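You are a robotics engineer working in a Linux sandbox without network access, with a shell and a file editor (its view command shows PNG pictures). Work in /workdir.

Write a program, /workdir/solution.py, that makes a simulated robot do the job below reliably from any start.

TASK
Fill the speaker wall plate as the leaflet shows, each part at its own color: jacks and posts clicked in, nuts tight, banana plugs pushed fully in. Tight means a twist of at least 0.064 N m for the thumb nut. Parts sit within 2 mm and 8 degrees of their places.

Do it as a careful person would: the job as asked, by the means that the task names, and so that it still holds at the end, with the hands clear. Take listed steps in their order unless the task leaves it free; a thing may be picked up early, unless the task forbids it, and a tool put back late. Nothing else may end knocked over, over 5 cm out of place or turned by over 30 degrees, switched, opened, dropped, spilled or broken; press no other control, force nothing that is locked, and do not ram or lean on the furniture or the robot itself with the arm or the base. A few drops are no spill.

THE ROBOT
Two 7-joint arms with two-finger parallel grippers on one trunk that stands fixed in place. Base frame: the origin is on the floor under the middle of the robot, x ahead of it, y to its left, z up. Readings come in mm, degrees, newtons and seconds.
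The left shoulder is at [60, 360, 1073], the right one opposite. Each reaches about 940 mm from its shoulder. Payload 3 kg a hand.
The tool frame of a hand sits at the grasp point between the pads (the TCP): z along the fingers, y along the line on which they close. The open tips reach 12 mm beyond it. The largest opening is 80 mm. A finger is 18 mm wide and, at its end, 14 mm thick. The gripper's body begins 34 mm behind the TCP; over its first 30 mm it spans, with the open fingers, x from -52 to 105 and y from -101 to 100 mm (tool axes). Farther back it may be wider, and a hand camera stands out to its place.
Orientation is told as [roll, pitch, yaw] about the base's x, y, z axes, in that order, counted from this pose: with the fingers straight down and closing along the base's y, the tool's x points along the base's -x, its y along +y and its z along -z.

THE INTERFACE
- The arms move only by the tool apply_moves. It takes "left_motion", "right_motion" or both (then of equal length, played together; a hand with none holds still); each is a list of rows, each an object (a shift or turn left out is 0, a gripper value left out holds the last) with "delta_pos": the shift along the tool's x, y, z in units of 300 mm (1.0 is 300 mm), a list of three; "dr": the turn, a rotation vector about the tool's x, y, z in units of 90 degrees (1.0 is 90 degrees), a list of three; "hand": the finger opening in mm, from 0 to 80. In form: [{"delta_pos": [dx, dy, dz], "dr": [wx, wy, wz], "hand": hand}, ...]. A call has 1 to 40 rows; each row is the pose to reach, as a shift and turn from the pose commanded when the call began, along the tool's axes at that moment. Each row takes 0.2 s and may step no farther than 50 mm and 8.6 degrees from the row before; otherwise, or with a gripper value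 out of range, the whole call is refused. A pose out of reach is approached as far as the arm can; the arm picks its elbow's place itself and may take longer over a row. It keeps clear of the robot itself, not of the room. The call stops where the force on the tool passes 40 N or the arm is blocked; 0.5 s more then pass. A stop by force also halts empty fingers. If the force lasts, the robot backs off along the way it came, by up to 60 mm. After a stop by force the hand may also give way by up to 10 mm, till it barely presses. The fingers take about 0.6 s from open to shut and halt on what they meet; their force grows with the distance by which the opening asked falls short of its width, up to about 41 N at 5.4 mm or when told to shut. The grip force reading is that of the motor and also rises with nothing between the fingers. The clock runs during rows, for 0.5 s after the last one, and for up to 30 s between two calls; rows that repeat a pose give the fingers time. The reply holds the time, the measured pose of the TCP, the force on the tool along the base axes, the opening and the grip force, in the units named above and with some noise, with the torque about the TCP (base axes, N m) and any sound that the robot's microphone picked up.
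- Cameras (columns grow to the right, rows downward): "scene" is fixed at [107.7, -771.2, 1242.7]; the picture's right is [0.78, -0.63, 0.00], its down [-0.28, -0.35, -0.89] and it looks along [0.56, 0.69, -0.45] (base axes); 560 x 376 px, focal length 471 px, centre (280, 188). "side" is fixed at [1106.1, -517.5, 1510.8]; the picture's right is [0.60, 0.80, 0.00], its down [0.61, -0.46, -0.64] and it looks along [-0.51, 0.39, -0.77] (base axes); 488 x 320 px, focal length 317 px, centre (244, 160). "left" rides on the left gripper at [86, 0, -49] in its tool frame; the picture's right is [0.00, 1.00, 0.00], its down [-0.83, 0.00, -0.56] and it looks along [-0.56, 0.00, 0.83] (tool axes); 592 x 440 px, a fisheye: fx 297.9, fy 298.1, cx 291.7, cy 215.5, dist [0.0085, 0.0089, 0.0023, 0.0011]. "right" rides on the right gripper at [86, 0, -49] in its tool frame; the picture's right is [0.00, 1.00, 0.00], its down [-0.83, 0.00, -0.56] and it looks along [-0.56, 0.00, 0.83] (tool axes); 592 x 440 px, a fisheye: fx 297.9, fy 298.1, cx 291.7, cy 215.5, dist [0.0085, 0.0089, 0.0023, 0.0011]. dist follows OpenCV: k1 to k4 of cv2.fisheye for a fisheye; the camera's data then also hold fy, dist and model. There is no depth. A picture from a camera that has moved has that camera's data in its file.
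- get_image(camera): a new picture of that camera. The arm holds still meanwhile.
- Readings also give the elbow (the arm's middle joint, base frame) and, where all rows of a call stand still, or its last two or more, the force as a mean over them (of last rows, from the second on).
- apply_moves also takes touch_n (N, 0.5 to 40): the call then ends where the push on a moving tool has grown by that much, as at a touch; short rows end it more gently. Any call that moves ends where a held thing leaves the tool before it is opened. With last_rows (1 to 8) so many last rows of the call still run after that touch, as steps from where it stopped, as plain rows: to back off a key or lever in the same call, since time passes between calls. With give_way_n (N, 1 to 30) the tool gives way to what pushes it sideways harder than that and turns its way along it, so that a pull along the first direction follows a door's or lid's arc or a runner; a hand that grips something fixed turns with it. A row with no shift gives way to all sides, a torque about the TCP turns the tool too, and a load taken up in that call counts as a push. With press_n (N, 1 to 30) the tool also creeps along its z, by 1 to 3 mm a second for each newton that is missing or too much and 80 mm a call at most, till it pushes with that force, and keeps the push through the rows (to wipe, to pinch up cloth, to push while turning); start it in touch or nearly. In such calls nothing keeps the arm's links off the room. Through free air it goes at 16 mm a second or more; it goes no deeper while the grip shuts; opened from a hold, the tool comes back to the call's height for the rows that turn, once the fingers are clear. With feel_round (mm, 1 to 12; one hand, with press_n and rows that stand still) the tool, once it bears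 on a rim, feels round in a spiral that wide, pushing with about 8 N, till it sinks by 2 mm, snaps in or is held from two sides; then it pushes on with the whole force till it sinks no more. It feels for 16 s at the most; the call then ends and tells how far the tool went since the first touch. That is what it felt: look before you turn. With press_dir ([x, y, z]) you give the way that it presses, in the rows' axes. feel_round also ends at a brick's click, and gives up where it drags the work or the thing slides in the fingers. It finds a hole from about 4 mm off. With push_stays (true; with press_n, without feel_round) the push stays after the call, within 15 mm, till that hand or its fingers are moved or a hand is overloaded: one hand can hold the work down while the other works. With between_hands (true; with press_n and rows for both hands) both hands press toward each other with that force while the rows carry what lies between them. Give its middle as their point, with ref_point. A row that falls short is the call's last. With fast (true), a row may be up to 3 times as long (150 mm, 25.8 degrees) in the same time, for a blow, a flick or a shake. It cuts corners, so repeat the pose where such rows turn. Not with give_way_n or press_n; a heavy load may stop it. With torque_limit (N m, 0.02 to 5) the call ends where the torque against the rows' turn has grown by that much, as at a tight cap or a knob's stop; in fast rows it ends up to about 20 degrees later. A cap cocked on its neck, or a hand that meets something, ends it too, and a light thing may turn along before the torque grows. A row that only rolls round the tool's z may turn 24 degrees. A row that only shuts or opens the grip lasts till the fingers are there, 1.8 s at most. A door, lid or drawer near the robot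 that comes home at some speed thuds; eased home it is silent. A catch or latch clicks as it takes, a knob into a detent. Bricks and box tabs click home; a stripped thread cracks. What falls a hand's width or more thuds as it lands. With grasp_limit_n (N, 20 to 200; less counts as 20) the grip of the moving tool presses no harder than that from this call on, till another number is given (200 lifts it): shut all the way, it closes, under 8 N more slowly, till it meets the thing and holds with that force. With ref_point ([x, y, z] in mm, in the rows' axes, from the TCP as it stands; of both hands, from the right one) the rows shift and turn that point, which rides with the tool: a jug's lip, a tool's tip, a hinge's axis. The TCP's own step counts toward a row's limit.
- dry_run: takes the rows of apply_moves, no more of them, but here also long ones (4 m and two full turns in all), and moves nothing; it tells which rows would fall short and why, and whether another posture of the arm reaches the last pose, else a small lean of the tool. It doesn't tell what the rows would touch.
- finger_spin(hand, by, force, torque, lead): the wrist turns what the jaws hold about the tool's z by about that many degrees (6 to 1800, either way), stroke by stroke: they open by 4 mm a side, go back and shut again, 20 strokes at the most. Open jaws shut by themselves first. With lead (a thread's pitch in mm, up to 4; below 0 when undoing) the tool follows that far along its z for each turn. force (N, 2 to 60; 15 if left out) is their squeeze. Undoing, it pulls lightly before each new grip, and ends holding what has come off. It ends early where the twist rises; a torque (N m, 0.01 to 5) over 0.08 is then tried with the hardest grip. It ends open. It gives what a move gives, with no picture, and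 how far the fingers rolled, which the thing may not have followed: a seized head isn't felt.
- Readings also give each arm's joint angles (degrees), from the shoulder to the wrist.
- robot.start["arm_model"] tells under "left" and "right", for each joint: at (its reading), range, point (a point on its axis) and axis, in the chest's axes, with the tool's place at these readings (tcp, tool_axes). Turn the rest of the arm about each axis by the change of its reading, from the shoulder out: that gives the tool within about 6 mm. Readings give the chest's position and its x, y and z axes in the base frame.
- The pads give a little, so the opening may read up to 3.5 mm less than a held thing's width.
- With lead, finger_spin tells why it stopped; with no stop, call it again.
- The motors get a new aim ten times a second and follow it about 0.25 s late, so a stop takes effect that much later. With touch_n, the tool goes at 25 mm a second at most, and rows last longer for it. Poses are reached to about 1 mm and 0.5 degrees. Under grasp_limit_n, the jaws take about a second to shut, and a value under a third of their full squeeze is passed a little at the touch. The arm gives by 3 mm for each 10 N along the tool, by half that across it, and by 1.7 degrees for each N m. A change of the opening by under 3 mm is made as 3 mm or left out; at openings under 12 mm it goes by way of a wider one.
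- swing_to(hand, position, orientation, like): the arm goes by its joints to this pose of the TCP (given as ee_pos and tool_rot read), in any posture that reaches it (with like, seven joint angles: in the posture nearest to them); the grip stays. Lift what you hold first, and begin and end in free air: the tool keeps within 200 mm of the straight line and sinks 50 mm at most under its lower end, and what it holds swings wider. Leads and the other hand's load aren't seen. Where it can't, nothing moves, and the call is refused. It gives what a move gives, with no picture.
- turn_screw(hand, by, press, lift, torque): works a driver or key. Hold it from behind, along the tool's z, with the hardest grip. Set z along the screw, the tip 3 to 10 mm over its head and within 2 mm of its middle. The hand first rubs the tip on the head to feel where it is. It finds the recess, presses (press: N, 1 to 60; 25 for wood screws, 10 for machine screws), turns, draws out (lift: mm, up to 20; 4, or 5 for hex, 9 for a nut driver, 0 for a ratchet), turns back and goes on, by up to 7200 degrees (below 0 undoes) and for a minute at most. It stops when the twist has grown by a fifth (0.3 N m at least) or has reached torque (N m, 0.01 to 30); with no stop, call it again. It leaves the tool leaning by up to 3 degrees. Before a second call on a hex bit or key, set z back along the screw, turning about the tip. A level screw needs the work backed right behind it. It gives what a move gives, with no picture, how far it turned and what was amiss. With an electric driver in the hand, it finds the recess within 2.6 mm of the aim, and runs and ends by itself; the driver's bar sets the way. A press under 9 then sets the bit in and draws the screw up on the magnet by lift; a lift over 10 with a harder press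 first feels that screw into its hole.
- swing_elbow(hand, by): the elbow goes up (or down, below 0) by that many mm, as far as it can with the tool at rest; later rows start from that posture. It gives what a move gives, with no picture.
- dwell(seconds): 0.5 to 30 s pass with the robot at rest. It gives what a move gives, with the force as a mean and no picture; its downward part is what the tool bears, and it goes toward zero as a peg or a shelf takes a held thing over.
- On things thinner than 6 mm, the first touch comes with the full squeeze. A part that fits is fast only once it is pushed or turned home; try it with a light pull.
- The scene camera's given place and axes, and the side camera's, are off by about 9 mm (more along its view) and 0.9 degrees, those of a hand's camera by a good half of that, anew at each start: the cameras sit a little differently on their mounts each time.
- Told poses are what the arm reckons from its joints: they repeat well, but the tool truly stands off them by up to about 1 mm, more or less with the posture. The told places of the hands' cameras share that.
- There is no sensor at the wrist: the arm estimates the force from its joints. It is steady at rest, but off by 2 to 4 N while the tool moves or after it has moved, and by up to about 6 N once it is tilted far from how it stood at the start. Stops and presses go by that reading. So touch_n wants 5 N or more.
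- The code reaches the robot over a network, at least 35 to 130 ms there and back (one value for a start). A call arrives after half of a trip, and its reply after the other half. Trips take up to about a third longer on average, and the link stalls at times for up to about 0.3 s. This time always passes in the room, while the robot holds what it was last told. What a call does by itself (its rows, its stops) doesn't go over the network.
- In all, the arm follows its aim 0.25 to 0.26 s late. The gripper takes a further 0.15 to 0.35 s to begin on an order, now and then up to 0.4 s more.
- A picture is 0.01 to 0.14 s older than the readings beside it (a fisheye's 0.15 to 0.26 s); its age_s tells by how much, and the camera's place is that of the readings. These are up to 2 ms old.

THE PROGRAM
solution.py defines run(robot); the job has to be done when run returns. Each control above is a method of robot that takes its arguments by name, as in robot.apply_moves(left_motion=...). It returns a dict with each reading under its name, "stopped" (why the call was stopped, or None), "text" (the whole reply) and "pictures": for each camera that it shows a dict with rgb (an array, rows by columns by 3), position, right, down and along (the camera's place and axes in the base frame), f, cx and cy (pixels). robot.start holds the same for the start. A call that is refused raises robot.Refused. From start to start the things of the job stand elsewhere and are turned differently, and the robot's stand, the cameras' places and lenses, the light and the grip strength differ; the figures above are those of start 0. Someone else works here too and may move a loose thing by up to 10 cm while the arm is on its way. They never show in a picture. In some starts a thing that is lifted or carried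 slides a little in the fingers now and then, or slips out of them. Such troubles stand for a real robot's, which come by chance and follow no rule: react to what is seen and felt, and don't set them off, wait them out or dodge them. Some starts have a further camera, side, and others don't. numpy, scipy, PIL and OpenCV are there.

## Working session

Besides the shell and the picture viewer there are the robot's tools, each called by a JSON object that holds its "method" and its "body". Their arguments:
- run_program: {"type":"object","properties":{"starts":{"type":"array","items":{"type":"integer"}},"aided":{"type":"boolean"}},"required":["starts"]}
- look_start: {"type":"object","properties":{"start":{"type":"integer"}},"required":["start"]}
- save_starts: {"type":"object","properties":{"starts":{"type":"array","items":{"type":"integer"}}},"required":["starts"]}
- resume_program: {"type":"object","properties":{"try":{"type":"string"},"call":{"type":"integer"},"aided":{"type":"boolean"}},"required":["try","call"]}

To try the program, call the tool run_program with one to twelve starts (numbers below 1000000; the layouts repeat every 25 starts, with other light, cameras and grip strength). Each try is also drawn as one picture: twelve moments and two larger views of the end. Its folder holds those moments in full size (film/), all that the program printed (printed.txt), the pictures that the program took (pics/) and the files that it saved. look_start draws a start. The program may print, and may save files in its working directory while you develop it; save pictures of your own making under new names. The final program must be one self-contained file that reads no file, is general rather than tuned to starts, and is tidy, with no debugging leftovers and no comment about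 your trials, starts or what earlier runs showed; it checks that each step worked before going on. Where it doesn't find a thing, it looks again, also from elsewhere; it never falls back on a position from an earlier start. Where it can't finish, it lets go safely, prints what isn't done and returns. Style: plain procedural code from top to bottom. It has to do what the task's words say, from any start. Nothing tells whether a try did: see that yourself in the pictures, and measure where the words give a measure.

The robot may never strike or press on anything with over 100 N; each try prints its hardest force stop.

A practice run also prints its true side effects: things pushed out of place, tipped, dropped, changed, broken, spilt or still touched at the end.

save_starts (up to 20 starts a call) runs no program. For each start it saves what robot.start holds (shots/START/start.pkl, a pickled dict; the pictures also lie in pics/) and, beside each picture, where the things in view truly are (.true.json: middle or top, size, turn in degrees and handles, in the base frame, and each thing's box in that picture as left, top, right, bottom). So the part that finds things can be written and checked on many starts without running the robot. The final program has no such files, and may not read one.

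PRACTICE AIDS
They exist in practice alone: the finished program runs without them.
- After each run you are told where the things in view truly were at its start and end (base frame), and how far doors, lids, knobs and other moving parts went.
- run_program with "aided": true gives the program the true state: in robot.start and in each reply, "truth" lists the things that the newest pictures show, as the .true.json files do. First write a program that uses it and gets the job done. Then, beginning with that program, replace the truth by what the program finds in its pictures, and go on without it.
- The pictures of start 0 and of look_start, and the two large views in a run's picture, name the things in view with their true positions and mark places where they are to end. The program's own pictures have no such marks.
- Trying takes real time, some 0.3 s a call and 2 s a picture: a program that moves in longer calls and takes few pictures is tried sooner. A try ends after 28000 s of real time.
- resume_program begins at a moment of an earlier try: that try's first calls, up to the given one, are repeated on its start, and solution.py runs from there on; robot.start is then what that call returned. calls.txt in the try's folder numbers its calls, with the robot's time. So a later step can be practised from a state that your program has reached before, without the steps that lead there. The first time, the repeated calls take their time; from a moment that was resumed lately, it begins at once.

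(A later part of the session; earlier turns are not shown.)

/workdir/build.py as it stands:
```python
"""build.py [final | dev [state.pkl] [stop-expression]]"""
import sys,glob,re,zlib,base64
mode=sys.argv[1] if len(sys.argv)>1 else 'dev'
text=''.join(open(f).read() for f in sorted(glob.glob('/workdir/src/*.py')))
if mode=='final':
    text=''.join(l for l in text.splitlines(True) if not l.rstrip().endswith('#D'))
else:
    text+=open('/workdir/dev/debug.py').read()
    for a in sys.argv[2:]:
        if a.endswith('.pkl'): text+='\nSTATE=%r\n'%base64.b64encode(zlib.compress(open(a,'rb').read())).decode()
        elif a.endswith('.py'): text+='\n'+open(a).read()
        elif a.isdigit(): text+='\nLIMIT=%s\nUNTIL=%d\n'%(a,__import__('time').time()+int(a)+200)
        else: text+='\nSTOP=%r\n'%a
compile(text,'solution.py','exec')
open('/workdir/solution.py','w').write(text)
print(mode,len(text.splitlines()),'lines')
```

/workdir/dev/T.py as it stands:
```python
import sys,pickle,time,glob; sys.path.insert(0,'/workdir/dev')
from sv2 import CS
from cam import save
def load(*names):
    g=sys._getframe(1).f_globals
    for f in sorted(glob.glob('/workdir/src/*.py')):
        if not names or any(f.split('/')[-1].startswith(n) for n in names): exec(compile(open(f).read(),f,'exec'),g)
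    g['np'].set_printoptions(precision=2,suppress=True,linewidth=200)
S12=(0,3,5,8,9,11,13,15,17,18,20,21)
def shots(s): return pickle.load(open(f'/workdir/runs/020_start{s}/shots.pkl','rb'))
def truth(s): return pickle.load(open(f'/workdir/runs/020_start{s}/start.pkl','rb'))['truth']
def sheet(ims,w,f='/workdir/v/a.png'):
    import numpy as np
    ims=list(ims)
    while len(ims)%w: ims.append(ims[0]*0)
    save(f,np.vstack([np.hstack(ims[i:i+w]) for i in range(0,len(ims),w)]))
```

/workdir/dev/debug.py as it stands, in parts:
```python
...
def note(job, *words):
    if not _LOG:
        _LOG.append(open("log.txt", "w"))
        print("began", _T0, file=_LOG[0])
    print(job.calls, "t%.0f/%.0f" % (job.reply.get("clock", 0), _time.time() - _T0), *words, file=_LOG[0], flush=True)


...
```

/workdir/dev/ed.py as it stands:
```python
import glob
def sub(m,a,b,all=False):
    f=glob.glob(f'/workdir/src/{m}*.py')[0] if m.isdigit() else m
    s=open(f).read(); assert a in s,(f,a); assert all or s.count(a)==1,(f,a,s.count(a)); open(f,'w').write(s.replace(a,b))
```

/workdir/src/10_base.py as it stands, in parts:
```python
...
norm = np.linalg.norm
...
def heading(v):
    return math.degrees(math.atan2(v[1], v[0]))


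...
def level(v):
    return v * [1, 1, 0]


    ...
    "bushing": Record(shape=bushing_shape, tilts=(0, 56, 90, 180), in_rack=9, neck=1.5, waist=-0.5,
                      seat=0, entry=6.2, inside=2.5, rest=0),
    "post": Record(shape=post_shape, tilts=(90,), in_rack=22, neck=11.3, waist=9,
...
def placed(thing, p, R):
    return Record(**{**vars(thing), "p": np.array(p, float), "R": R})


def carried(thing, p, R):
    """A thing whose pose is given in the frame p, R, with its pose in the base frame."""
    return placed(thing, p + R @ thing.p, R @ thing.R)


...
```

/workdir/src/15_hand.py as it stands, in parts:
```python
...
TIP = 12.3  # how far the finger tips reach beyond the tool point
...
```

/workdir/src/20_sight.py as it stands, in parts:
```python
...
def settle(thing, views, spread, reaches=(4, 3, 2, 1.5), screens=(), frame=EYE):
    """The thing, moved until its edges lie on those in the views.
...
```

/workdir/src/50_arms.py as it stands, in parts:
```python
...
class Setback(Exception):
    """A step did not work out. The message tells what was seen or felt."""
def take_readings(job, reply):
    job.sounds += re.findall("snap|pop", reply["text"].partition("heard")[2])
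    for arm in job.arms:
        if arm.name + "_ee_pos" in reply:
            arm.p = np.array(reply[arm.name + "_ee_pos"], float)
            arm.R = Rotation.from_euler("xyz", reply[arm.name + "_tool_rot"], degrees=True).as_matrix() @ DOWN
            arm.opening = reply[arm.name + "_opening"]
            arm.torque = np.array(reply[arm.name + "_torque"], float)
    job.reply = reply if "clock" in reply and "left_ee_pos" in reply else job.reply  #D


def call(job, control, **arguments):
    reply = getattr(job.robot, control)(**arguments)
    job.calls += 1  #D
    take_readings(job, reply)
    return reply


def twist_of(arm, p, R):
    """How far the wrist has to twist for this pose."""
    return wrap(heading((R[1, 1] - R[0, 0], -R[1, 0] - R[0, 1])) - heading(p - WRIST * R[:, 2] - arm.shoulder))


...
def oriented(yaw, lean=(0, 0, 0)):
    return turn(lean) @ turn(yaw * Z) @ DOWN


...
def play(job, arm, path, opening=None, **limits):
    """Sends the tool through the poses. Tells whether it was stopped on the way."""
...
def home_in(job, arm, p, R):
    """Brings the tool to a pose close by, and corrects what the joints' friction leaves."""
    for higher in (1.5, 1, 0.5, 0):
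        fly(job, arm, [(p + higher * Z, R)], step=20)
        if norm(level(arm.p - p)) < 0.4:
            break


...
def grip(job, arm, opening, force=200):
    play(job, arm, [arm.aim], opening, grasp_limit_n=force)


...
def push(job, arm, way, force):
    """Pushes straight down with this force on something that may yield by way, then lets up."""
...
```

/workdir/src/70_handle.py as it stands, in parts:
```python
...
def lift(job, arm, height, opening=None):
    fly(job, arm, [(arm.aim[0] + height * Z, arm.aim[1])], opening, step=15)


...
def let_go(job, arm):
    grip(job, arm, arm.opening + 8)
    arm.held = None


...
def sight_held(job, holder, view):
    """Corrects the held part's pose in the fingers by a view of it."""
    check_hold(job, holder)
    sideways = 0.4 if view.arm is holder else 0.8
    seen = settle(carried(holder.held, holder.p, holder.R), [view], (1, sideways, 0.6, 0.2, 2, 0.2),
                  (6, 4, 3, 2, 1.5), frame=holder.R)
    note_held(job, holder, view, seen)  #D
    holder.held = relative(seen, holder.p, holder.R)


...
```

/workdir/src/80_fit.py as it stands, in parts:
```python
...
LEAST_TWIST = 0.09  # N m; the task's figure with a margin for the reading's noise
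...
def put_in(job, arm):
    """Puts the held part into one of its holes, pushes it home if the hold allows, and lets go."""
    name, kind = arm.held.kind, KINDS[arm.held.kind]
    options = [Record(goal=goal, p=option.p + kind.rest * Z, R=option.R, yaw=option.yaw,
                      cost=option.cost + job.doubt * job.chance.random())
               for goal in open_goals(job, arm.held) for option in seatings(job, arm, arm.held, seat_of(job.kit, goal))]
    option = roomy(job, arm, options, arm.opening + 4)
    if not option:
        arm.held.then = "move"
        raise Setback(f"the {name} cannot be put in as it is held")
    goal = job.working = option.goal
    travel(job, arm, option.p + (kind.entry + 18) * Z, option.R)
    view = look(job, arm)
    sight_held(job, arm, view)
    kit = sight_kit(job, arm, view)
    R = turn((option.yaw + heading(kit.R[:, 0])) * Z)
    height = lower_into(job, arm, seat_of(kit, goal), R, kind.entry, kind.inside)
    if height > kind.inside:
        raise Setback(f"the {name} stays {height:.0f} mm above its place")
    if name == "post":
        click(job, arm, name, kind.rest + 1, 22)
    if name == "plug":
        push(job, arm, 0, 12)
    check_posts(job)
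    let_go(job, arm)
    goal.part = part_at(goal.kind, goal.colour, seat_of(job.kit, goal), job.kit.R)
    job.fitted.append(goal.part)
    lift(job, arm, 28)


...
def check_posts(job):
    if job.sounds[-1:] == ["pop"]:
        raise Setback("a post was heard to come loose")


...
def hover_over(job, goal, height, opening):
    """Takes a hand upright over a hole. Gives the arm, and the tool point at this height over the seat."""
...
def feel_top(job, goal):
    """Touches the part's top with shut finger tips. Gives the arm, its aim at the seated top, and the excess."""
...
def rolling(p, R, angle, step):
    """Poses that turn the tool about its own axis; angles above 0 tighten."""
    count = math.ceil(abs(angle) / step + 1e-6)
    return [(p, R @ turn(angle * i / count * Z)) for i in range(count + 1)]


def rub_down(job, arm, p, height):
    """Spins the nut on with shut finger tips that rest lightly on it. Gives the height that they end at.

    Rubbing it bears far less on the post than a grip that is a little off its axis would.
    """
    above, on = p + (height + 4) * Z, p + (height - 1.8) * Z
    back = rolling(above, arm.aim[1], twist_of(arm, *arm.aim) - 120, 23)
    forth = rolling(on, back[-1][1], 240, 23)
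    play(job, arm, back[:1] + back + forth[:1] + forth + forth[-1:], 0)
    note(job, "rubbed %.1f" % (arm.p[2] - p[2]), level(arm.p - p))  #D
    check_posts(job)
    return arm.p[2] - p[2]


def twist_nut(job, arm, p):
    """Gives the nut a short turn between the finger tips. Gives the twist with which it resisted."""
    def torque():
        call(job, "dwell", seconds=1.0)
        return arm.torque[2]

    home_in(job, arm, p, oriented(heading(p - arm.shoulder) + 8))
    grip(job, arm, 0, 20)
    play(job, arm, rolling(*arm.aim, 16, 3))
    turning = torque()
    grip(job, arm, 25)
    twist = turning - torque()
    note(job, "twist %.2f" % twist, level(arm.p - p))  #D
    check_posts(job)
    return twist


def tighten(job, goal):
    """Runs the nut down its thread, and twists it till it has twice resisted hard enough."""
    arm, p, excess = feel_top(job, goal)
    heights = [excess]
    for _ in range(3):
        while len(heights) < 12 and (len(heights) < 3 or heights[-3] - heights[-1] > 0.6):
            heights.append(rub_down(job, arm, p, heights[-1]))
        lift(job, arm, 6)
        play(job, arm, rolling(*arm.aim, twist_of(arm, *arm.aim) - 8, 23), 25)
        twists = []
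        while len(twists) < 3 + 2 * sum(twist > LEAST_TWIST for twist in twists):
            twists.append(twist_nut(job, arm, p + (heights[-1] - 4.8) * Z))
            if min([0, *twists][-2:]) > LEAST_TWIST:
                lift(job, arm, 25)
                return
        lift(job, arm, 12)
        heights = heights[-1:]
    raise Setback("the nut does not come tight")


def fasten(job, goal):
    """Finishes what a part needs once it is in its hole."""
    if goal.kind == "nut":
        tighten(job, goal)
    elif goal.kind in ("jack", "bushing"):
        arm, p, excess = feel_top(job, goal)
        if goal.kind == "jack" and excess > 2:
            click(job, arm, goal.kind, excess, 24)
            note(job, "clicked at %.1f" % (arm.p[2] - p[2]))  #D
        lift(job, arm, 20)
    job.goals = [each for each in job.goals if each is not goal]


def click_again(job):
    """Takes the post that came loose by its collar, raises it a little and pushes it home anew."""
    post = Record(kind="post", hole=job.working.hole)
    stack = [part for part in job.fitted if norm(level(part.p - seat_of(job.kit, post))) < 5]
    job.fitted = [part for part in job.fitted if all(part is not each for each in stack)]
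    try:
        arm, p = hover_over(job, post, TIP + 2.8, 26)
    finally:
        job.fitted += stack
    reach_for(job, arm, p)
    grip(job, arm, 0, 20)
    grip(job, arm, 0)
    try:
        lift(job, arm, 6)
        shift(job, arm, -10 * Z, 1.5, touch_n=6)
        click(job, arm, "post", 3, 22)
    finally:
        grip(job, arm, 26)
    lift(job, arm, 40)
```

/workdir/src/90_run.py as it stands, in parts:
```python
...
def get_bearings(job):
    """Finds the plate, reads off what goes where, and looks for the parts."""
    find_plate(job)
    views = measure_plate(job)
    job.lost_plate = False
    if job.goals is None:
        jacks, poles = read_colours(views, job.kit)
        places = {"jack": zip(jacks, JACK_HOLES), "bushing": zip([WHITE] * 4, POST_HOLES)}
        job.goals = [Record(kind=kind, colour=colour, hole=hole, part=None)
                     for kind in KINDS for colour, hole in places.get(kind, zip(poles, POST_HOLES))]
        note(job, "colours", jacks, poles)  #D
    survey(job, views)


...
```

```bash
cd /workdir && cat src/40_parts.py
```

```text
# ------------------------------------------------------------------ finding the parts

LEAFLET_WIDTH, LEAFLET_LEAN = 405, 27
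LOOK_ALIKES = {GOLD: [WOOD, LIT_WOOD], SHINE: [WOOD, LIT_WOOD, WHITE], WHITE: [WHITE], BLACK: [HOLE, INK], HOLE: [HOLE]}


def ground(kit, points):
    """The height of the kit's top surface over the table, at each point."""
    local = (points - kit.p) @ kit.R
    height = np.zeros(points.shape[:-1])
    for solid in FIXTURES:
        over = (np.abs(local - solid.centre) < solid.half)[..., :2].all(-1)
        height = np.maximum(height, over * (solid.centre[2] + solid.half[2]))
    return height


def evidence(view, grid, scenery):
    """For each colour, how much the view speaks for it and against the scenery at the grid's points.

    Also gives how much it could speak for it at most, and how deep the scenery lies along the rays to it.
    """
    rays = grid.reshape(-1, 3) - view.eye
    depth, behind = np.full(len(rays), np.inf), np.full(len(rays), TABLE)
    for thing in scenery:
        reached, colour = trace(view.eye, rays, thing)
        behind, depth = np.where(reached < depth, colour, behind), np.minimum(depth, reached)
    depth, behind = depth.reshape(grid.shape[:2]), behind.reshape(1, *grid.shape[:2])
    tints = tints_at(view, project(view, grid))
    seen = in_sight(view, grid) & (depth > 1)
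    telling = np.ones(tints.shape, np.float32) * seen
    for colour, alike in LOOK_ALIKES.items():
        telling[colour] *= np.where(np.isin(behind[0], alike), 0.3, 1)
    return (tints - np.maximum(np.take_along_axis(tints, behind, 0), 0.3 * (1 - tints))) * seen, telling, depth


def table_map(views, grid, screens):
    """Where some view shows bare table at the grid's points, how white the rest is, and what is seen at all."""
    bare, white, count = 0, 0, 0
    for view in views:
        seen = in_sight(view, grid, screens) & (unit(view.eye - grid)[..., 2] > 0.4)
        tints = tints_at(view, project(view, grid)) * seen
        bare = np.maximum(bare, cv2.blur(tints[TABLE], (2, 2)))
        white, count = white + tints[WHITE], count + seen
    return bare > 0.6, white / np.maximum(count, 1), count > 0


def largest(mask):
    labels, count = ndimage.label(mask)
    return labels == 1 + np.bincount(labels.ravel(), minlength=2)[1:].argmax()


def find_leaflet(grid, bare, white, kit):
    """The leaflet as a slab that leans back from its foot, the long straight front of a white area."""
    sheet = ~bare & (white > 0.5) & ((grid - kit.p) @ kit.R[:, 0] > 75)
    fronts = grid[1:][sheet[1:] & ndimage.binary_dilation(bare, iterations=1)[:-1] & ~sheet[:-1]]
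    best = fronts[:0]
    for yaw in np.arange(-25, 25.1, 1.0) if len(fronts) else []:
        depth = fronts @ turn(yaw * Z) @ kit.R[:, 0]
        near = np.abs(depth - depth[:, None]) < 3.5
        row = fronts[near[near.sum(1).argmax()]]
        best = row if len(row) > len(best) else best
    if len(best) < 30:
        return []
    along = np.linalg.svd(best - best.mean(0))[2][0]
    along *= np.sign(along @ kit.R[:, 1])
    ends = np.sort((best - best.mean(0)) @ along)[[1, -2]]
    half = max(np.ptp(ends), 2 * LEAFLET_WIDTH - np.ptp(ends)) / 2 + 8
    R = axes_from(cross(along, Z), Z) @ turn(LEAFLET_LEAN * Y)
    return [body([box(-10, 285, 60, half, WHITE, 58)], best.mean(0) + along * ends.mean(), R)]


def surroundings(views, kit):
    """The table's extent in the kit's frame, and everything bulky that stands on it."""
    cell = 4
    grid = level_grid(kit.p + kit.R @ [60, -40, 0], 380, 520, cell, kit.R)
    bare, white, _ = table_map(views, grid, [kit])
    bulky = find_leaflet(grid, bare, white, kit)
    bare, _, seen = table_map(views, grid, [kit, *bulky])
    top = (grid[largest(ndimage.binary_opening(bare, iterations=2))] - kit.p) @ kit.R
    low, high = np.percentile(top[:, :2], [0.1, 99.9], axis=0)
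    local = ((grid - kit.p) @ kit.R)[..., :2]
    taken = seen & ~bare & ((local > low + cell) & (local < high - cell)).all(-1)
    labels, count = ndimage.label(ndimage.binary_opening(taken, np.ones((8, 8))))
    for label in range(1, count + 1):
        patch = ndimage.binary_dilation(labels == label, iterations=3, mask=taken)
        (x, y), sides, yaw = cv2.minAreaRect(local[patch].astype(np.float32))
        height = 45 if max(sides) < 120 else 110
        bulky.append(body([box(0, height, sides[0] / 2 + cell, sides[1] / 2 + cell)],
                          kit.p + kit.R @ [x, y, 0], kit.R @ turn(yaw * Z)))
    return (low, high), bulky


def likely_places(views, kit, scenery, region, colours):
    """Places in the region (a level grid) where the views agree on a spot of one of the colours."""
    grid = region + (ground(kit, region)[..., None] + 10) * Z
    total, count = 0, 0.1
    for view in views:
        maps, telling, _ = evidence(view, grid, scenery)
        weight = np.minimum((250 * unit(view.eye - grid)[..., 2] / norm(grid - view.eye, axis=2)) ** 4, 2)
        total, count = total + maps * weight, count + telling[OTHER] * weight
    cell = norm(region[0, 0] - region[0, 1])
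    for colour in colours:
        mean = np.maximum(total[colour] / count, 0)
        wide = ndimage.gaussian_filter(mean, 16 / cell)
        spots = ndimage.gaussian_filter(mean, 3.5 / cell) - wide
        peaks = (spots == ndimage.maximum_filter(spots, int(24 / cell))) & (spots > 0.16) & (spots > 1.3 * wide)
        for row, column in sorted(np.argwhere(peaks), key=lambda at: -spots[tuple(at)])[:30]:
            yield colour, grid[row, column]


def resting_poses(kind, colour, place, kit):
    """The ways in which a part can rest with its middle at this place."""
    poses = []
    for tilt in KINDS[kind].tilts:
        yaws = range(0, 360, 15) if tilt % 180 else range(0, 90, 15) if kind == "jack" else [0]
        for yaw in yaws:
            part = part_at(kind, colour, place, turn(yaw * Z) @ turn(tilt * Y))
            height = kit.p[2] + ground(kit, place) + overhang(part.solids, part.R[2])
            poses.append(placed(part, level(2 * place - middle_of(part)) + height * Z, part.R))
    return poses


def rack_places(kit, kind):
    return [kit.p + kit.R @ [*slot, KINDS[kind].in_rack] for slot in SLOTS.get(kind, [])]


def is_racked(kit, part):
    return part.R[2, 2] > 0.9 and any(norm(part.p - p) < 5 for p in rack_places(kit, part.kind))


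def correlate(image, mask):
    """The image's sum under the mask, for each place that the mask can have on it."""
    shifts = np.subtract(image.shape, mask.shape) + 1
    return np.lib.stride_tricks.sliding_window_view(image, shifts)[mask].sum(0)


def weigh(guesses, views, kit, scenery, reach):
    """The guesses, each shifted sideways by up to reach to where the views support it best; the best first.

    A guess's support is the area that speaks for it, its share how much of each main colour is there.
    """
    cell = 1.5
    margin = round(reach / cell)
    middle = np.mean([middle_of(guess) for guess in guesses], 0)
    middle[2] = max(middle[2], kit.p[2] + ground(kit, middle) + 8)
    grid = level_grid(middle, 33 + margin * cell, 33 + margin * cell, cell)
    inner = np.s_[margin:len(grid) - margin, margin:len(grid) - margin]
    sights = [evidence(view, grid, scenery) for view in views]
    weighed = []
    for guess in guesses:
        found, area, spill = {}, {}, 0
        for view, (maps, telling, behind) in zip(views, sights):
            depth, colours = (a.reshape(grid[inner].shape[:2]) for a in
                              trace(view.eye, grid[inner].reshape(-1, 3) - view.eye, guess))
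            slant = unit(view.eye - guess.p)[2] * cell ** 2
            for colour in {solid.colour for solid in guess.solids}:
                mask = (colours == colour) & (depth < behind[inner])
                found[colour] = found.get(colour, 0) + slant * correlate(maps[colour], mask)
                area[colour] = area.get(colour, 0) + slant * telling[colour][inner][mask].sum()
            halo = cv2.dilate(np.uint8(colours > 0), np.ones((7, 7))) > (colours > 0)
            spill = spill + slant * correlate(np.maximum(maps[guess.colour], 0), halo)
        support = sum(found.values()) - 0.5 * spill
        at = np.unravel_index(support.argmax(), support.shape)
        whole = sum(area.values()) + 1e-6
        shifted = placed(guess, guess.p + cell * np.array([at[0] - margin, at[1] - margin, 0]), guess.R)
        shifted.support = support[at] / len(views)
        shifted.share = min([support[at] / whole] + [0.25 + found[c][at] / area[c] for c in area if area[c] > 0.2 * whole])
        weighed.append(shifted)
    return sorted(weighed, key=lambda guess: -guess.support)


def closest_views(views, place, scenery, count=3):
    seeing = [view for view in views if in_sight(view, place + 6 * np.array([X, -X, Y, -Y]), scenery).all()]
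    return sorted(seeing, key=lambda view: norm(view.eye - place) / unit(view.eye - place)[2])[:count]


def refine(part, views, kit, scenery):
    """The part with its pose fitted to its edges. Unless it leans on the kit, it rests as it was guessed to."""
    if is_racked(kit, part):
        return settle(part, views, (2, 2, 0.4, 1, 1, 3), screens=scenery)
    sway = 2 if part.kind == "jack" and abs(part.R[2, 2]) < 0.9 else 0.4
    part = settle(part, views, (3, 3, 0.2, sway, sway, 8), screens=scenery)
    if distance_to(kit, part.skin @ part.R.T + part.p).min() < -1:
        part = settle(part, views, (2, 2, 1, 6, 6, 4), screens=scenery)
    return part


def decide(guesses, views, kit, scenery):
    """Of the best guesses that differ in their axes, the one that colours and edges together bear out."""
    rivals = []
    for guess in guesses:
        if guess.support > 0.7 * guesses[0].support and len(rivals) < 5 and all(
                angle_between(guess.R[:, 2], rival.R[:, 2]) > 50 for rival in rivals):
            rivals.append(guess)
    rivals = weigh([refine(rival, views, kit, scenery) for rival in rivals], views, kit, scenery, 0)

    def merit(part):
        unsteady = part.R[2, 2] < -0.9 or (part.kind in ("bushing", "nut") and part.R[2, 2] < 0.9)
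        return part.match + part.support / rivals[0].support - 0.08 * unsteady

    decide.rivals = [(merit(r), r) for r in rivals]  #D
    return max(rivals, key=merit)


def detect(views, kit, scenery, low, high, wanted):
    """The loose parts that the views show between two corners, given in the kit's frame.

    wanted holds the pairs of kind and colour to look for.
    """
    def inside(place):
        local = ((place - kit.p) @ kit.R)[:2]
        return ((local > low) & (local < high)).all()

    region = level_grid(kit.p + kit.R @ [*(low + high) / 2, 0], *(high - low) / 2 + 8, 2.5, kit.R)
    colours = {colour for _, colour in wanted} | ({SHINE} if any(kind == "nut" for kind, _ in wanted) else set())
    options = [([part_at(kind, colour, p, kit.R)], 1.5) for kind, colour in wanted
               for p in rack_places(kit, kind) if inside(p)]
    options += [(resting_poses(kind, colour, place, kit), 9)
                for spot, place in likely_places(views, kit, scenery, region, colours) if inside(place)
                for kind, colour in wanted if colour == spot or (kind, spot) == ("nut", SHINE)]
    candidates = []
    for poses, reach in options:
        near = closest_views(views, middle_of(poses[0]) + 6 * Z, scenery)
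        if near:
            candidates.append((weigh(poses, near, kit, scenery, reach), near))
    parts = []
    for guesses, near in sorted(candidates, key=lambda pair: -pair[0][0].support * max(pair[0][0].share, 0)):
        best = guesses[0]
        if best.share > (0.2 if is_racked(kit, best) else 0.3) and inside(middle_of(best)) and all(
                distance_to(part, middle_of(best)[None])[0] > 4 for part in parts):
            parts.append(decide(guesses, near, kit, scenery))
            parts[-1].rivals = decide.rivals  #D
    detect.guesses = [(g[0], near) for g, near in candidates]  #D
    return parts
```

```bash
cd /workdir && grep -h " held " runs/034_*/log.txt runs/036_*/log.txt | grep -v STEP | cut -c1-170 | awk '{ if ($6 < 0.36) print }' | head -30; grep -h " held " runs/036_*/log.txt | grep -v STEP | cut -c1-170 | head -20; cat dev/V.py
```

```text
230 t562/1375 held bushing match 0.35 shift [0.7  0.47 0.29] turn [ 0.01 -0.55  0.  ] tilt 1 | true off [ 2.2  1.3 -0.7] tilt 0 yaw -9.0
325 t734/1687 held bushing match 0.29 shift [-0.13 -0.18  0.19] turn [-0.03 -0.17 -0.  ] tilt 0 | true off [0.2 0.3 0.1] tilt 3 yaw -127.0
377 t817/1814 held bushing match 0.27 shift [0.75 0.46 0.71] turn [-0.03 -3.49 -0.  ] tilt 3 | true off [ 1.2 -2.5 -2.7] tilt 1 yaw 19.0
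112 t240/373 held post match 0.22 shift [-0.39  0.03  0.02] turn [-0.   -0.24  0.02] tilt 41 | true off [ 0.8 -0.6  0. ] tilt 41 yaw 90.0
248 t450/681 held plug match 0.30 shift [-0.27 -0.19 -0.09] turn [ 0.08 -0.36  0.  ] tilt 0 | true off [ 0.7 -0.9 -0.7] tilt 0 yaw 115.0
67 t138/215 held bushing match 0.33 shift [-1.53 -0.11 -0.32] turn [ 0.03 -1.75  0.  ] tilt 2 | true off [ 0.3  0.5 -0.5] tilt 0 yaw -88.0
249 t383/586 held plug match 0.28 shift [-0.02  0.1  -0.1 ] turn [ 0.07 -0.2   0.  ] tilt 1 | true off [-0.7 -0.2 -0.8] tilt 1 yaw 110.0
66 t130/205 held bushing match 0.41 shift [ 0.04 -0.15  0.09] turn [-0.03 -2.16 -0.  ] tilt 2 | true off [ 1.1 -0.3 -0.8] tilt 1 yaw -161.0
112 t240/373 held post match 0.22 shift [-0.39  0.03  0.02] turn [-0.   -0.24  0.02] tilt 41 | true off [ 0.8 -0.6  0. ] tilt 41 yaw 90.0
122 t257/409 held post match 0.59 shift [-0.8  -0.68  0.31] turn [-0.13 -1.05 -0.  ] tilt 1 | true off [ 1.  -0.2 -0.2] tilt 1 yaw 50.0
143 t290/453 held nut match 0.58 shift [ 0.15 -0.02 -0.17] turn [0.04 0.1  0.  ] tilt 0 | true off [ 1.2 -0.5 -0.5] tilt 1 yaw 102.0
248 t450/681 held plug match 0.30 shift [-0.27 -0.19 -0.09] turn [ 0.08 -0.36  0.  ] tilt 0 | true off [ 0.7 -0.9 -0.7] tilt 0 yaw 115.0
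67 t138/215 held bushing match 0.33 shift [-1.53 -0.11 -0.32] turn [ 0.03 -1.75  0.  ] tilt 2 | true off [ 0.3  0.5 -0.5] tilt 0 yaw -88.0
92 t168/259 held post match 0.59 shift [-0.31  0.09 -0.07] turn [-0.01 -0.12 -0.  ] tilt 0 | true off [ 0.4  0.7 -1.1] tilt 1 yaw 64.0
113 t200/315 held nut match 0.57 shift [-0.67  0.18 -0.06] turn [ 0.01 -1.11  0.  ] tilt 1 | true off [-0.1  0.3 -1.5] tilt 1 yaw 23.0
249 t383/586 held plug match 0.28 shift [-0.02  0.1  -0.1 ] turn [ 0.07 -0.2   0.  ] tilt 1 | true off [-0.7 -0.2 -0.8] tilt 1 yaw 110.0
66 t136/218 held bushing match 0.37 shift [ 0.5  -0.14  0.11] turn [0.02 0.5  0.  ] tilt 1 | true off [ 1.2  0.8 -0.7] tilt 2 yaw -9.0
94 t173/270 held post match 0.45 shift [-0.52  0.13  0.25] turn [-0.03 -0.08 -0.  ] tilt 0 | true off [ 0.4  0.8 -0.9] tilt 1 yaw 60.0
116 t209/332 held nut match 0.47 shift [-0.32 -0.42  0.04] turn [-0.02 -0.39 -0.  ] tilt 0 | true off [ 0.6  1.1 -1.1] tilt 0 yaw -174.0
247 t392/605 held plug match 0.39 shift [-0.53 -0.32  0.03] turn [-0.05 -0.93  0.  ] tilt 1 | true off [ 0.1  0.6 -0.8] tilt 0 yaw 125.0
256 t417/641   mv r 3 [ 513.5 -467.   790. ] e [  1.3  -3.4 -18.4] 0.6 F [1.0, 2.9, 0.0] o 12.0 {'press_n': 6, 'feel_round': 3} ['the right tool went since the first touc
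284 t455/688 held plug match 0.44 shift [-0.77 -0.01 -0.19] turn [ 0.02  0.18 -0.  ] tilt 0 | true off [-0.6 -0.3 -1.1] tilt 0 yaw 177.0
from T import *
load()
def note(*a): pass
def unflat(d): 
    p=part_at(d['kind'],d['colour'],d['p'],d['R']); vars(p).update({k:v for k,v in d.items()}); return p
def getview(f):
    d=pickle.load(open(f,'rb')); v=tint(view_of(d['picture'],d['correction']),d['light'])
    arms=[Record(**a) for a in d['arms']]
    for a in arms: a.held=unflat(a.held) if a.held else None
    v.arm=next(a for a in arms if a.name==d['arm']); v.arms=arms; v.arm.light=d['light']
    v.screens=[hand_body(a) for a in arms if a is v.arm or not a.parked]; v.d=d
    v.fitted=[unflat(p) for p in d['fitted']]; v.loose=[unflat(p) for p in d['loose']]
    v.kit=body(FIXTURES,*d['kit']) if d['kit'] else None
    return v
def show(v,things,c=None,half=60,k=4,found=True,cols=((255,255,0),(0,255,255),(255,0,255))):
    c=project(v,things[0].p if c is None else c); o=np.round(c-half).astype(int)
    im=cv2.warpAffine(v.rgb,np.array([[k,0,-k*o[0]+(k-1)/2],[0,k,-k*o[1]+(k-1)/2]],float),(2*half*k,2*half*k),flags=cv2.INTER_CUBIC)
    for t,col in zip(things,cols):
        loc,_=outline(t,v.eye,0.8); P=loc@t.R.T+t.p; s=in_sight(v,P,[t])
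        for u in (project(v,P[s])-o)*k+(k-1)/2: cv2.circle(im,tuple(int(round(x)) for x in u),1,col,-1)
    return im
```

```bash
cd /workdir/dev && cat > e29.py <<'EOF'
from ed import sub
s=open('/workdir/src/80_fit.py').read()
a=s.index('def twist_nut'); b=s.index('def fasten')
s=s[:a]+'''def twist_nut(job, arm, p):
    """Gives the nut a short turn between the finger tips.

    Gives the twist with which it resisted, and the tool point that centres the fingers on it better.
    """
    def load():
        call(job, "dwell", seconds=0.5)
        return arm.force, arm.torque[2]

    R = oriented(heading(p - arm.shoulder) + 8)
    home_in(job, arm, p, R)
    free = arm.force
    grip(job, arm, 0, 20)
    relief = np.clip((arm.force - free) @ R[:, 1] / 6, -0.7, 0.7) * R[:, 1]
    play(job, arm, rolling(arm.aim[0] + relief, arm.aim[1], 16, 3))
    turning = load()[1]
    grip(job, arm, 25)
    twist = turning - load()[1]
    note(job, "twist %.2f" % twist, level(arm.p - p), relief)  #D
    check_posts(job)
    return twist, p + relief


def tighten(job, goal):
    """Runs the nut down its thread, and twists it till it resists hard enough."""
    arm, p, excess = feel_top(job, goal)
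    for _ in range(3):
        heights = [excess]
        while not goal.run_down:
            heights.append(rub_down(job, arm, p, heights[-1]))
            stalled = heights[-2] - heights[-1] < 0.35
            goal.run_down = len(heights) > 10 or (stalled and len(heights) > 2 and (
                len(heights) > 5 or heights[-3] - heights[-1] < 0.6))
            check_posts(job)
        excess = heights[-1]
        lift(job, arm, 6)
        play(job, arm, rolling(*arm.aim, twist_of(arm, *arm.aim) - 8, 23), 25)
        hold = p + (excess - 4.2) * Z
        for _ in range(4):
            twist, hold = twist_nut(job, arm, hold)
            if twist > LEAST_TWIST:
                lift(job, arm, 25)
                return
        lift(job, arm, 12)
        goal.run_down = False
    raise Setback("the nut does not come tight")


'''+s[b:]
open('/workdir/src/80_fit.py','w').write(s)
sub('80','''    def load():
        call(job, "dwell", seconds=0.5)
        return arm.force, arm.torque[2]
''','''    def torque():
        call(job, "dwell", seconds=1.0)
        return arm.torque[2]
''')
sub('80','turning = load()[1]','turning = torque()')
sub('80','turning - load()[1]','turning - torque()')
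sub('80','''level(arm.p - p))  #D
    check_posts(job)
    return arm.p[2] - p[2]''','''level(arm.p - p))  #D
    return arm.p[2] - p[2]''')
sub('50','''            arm.torque =''','''            arm.force = np.array(reply[arm.name + "_contact_force"], float)
            arm.torque =''')
sub('90','hole=hole, part=None)','hole=hole, part=None, run_down=False)')
sub('80','''    if name == "plug":
        push(job, arm, 0, 12)
    check_posts(job)
    let_go(job, arm)
''','''    if name == "plug" and height > 1:
        push(job, arm, height, 12)
    let_go(job, arm)
''')
sub('80','''    elif goal.kind in ("jack", "bushing"):
''','''    elif goal.kind != "post":
''')
sub('80','''    """Takes the post that came loose by its collar, raises it a little and pushes it home anew."""''','''    """Takes the post that came loose by its collar, or by its nut under a plug, raises it and pushes it home anew."""''')
sub('80','''        arm, p = hover_over(job, post, TIP + 2.8, 26)''','''        arm, p = hover_over(job, post, TIP + (16 if any(part.kind == "plug" for part in stack) else 2.8), 26)''')
sub('80','''    grip(job, arm, 0, 20)
    grip(job, arm, 0)
    try:
        lift(job, arm, 6)''','''    grip(job, arm, 0, 20)
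    grip(job, arm, 0)
    try:
        lift(job, arm, 6)''')
sub('80','''    lift(job, arm, 40)
''','''    lift(job, arm, 60)
''')
sub('70','''    seen = settle(carried(holder.held, holder.p, holder.R), [view], (1, sideways, 0.6, 0.2, 2, 0.2),
                  (6, 4, 3, 2, 1.5), frame=holder.R)
''','''    part = carried(holder.held, holder.p, holder.R)
    fits = [settle(placed(part, part.p + slide * holder.R[:, 2], part.R), [view], (1, sideways, 0.6, 0.2, 1.3, 0.2),
                   (6, 4, 3, 2, 1.5), frame=holder.R) for slide in (0, 2.5, 5)]
    seen = max(fits, key=lambda fit: fit.match - 0.025 * norm(fit.p - part.p))
    note(job, "fits", [(round(fit.match, 2), np.round((fit.p - part.p) @ holder.R, 1)) for fit in fits])  #D
''')
sub('10','entry=6.2, inside=2.5','entry=6.2, inside=3.5')
EOF
python3 e29.py; cd ..; sed -n '/^def fasten/,/^def click_again/p' src/80_fit.py
```

```text
def fasten(job, goal):
    """Finishes what a part needs once it is in its hole."""
    if goal.kind == "nut":
        tighten(job, goal)
    elif goal.kind != "post":
        arm, p, excess = feel_top(job, goal)
        if goal.kind == "jack" and excess > 2:
            click(job, arm, goal.kind, excess, 24)
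            note(job, "clicked at %.1f" % (arm.p[2] - p[2]))  #D
        lift(job, arm, 20)
    job.goals = [each for each in job.goals if each is not goal]


def click_again(job):
```

```bash
cd /workdir/dev && python3 - <<'EOF'
from ed import sub
sub('80','''        lift(job, arm, 20)
    job.goals =''','''        lift(job, arm, 20)
    check_posts(job)
    job.goals =''')
sub('80','''        if goal.kind == "jack" and excess > 2:
''','''        if goal.kind == "plug" and excess > 1:
            push(job, arm, excess, 12)
        if goal.kind == "jack" and excess > 2:
''')
sub('80','''    if name == "plug" and height > 1:
        push(job, arm, height, 12)
''','')
EOF
cd .. && python3 build.py dev 'job.doubt>=18' 4200 && (cd dev && nohup nice -n 19 python3 t19.py > t19.log 2>&1 &)
```

```text
dev 1917 lines
```

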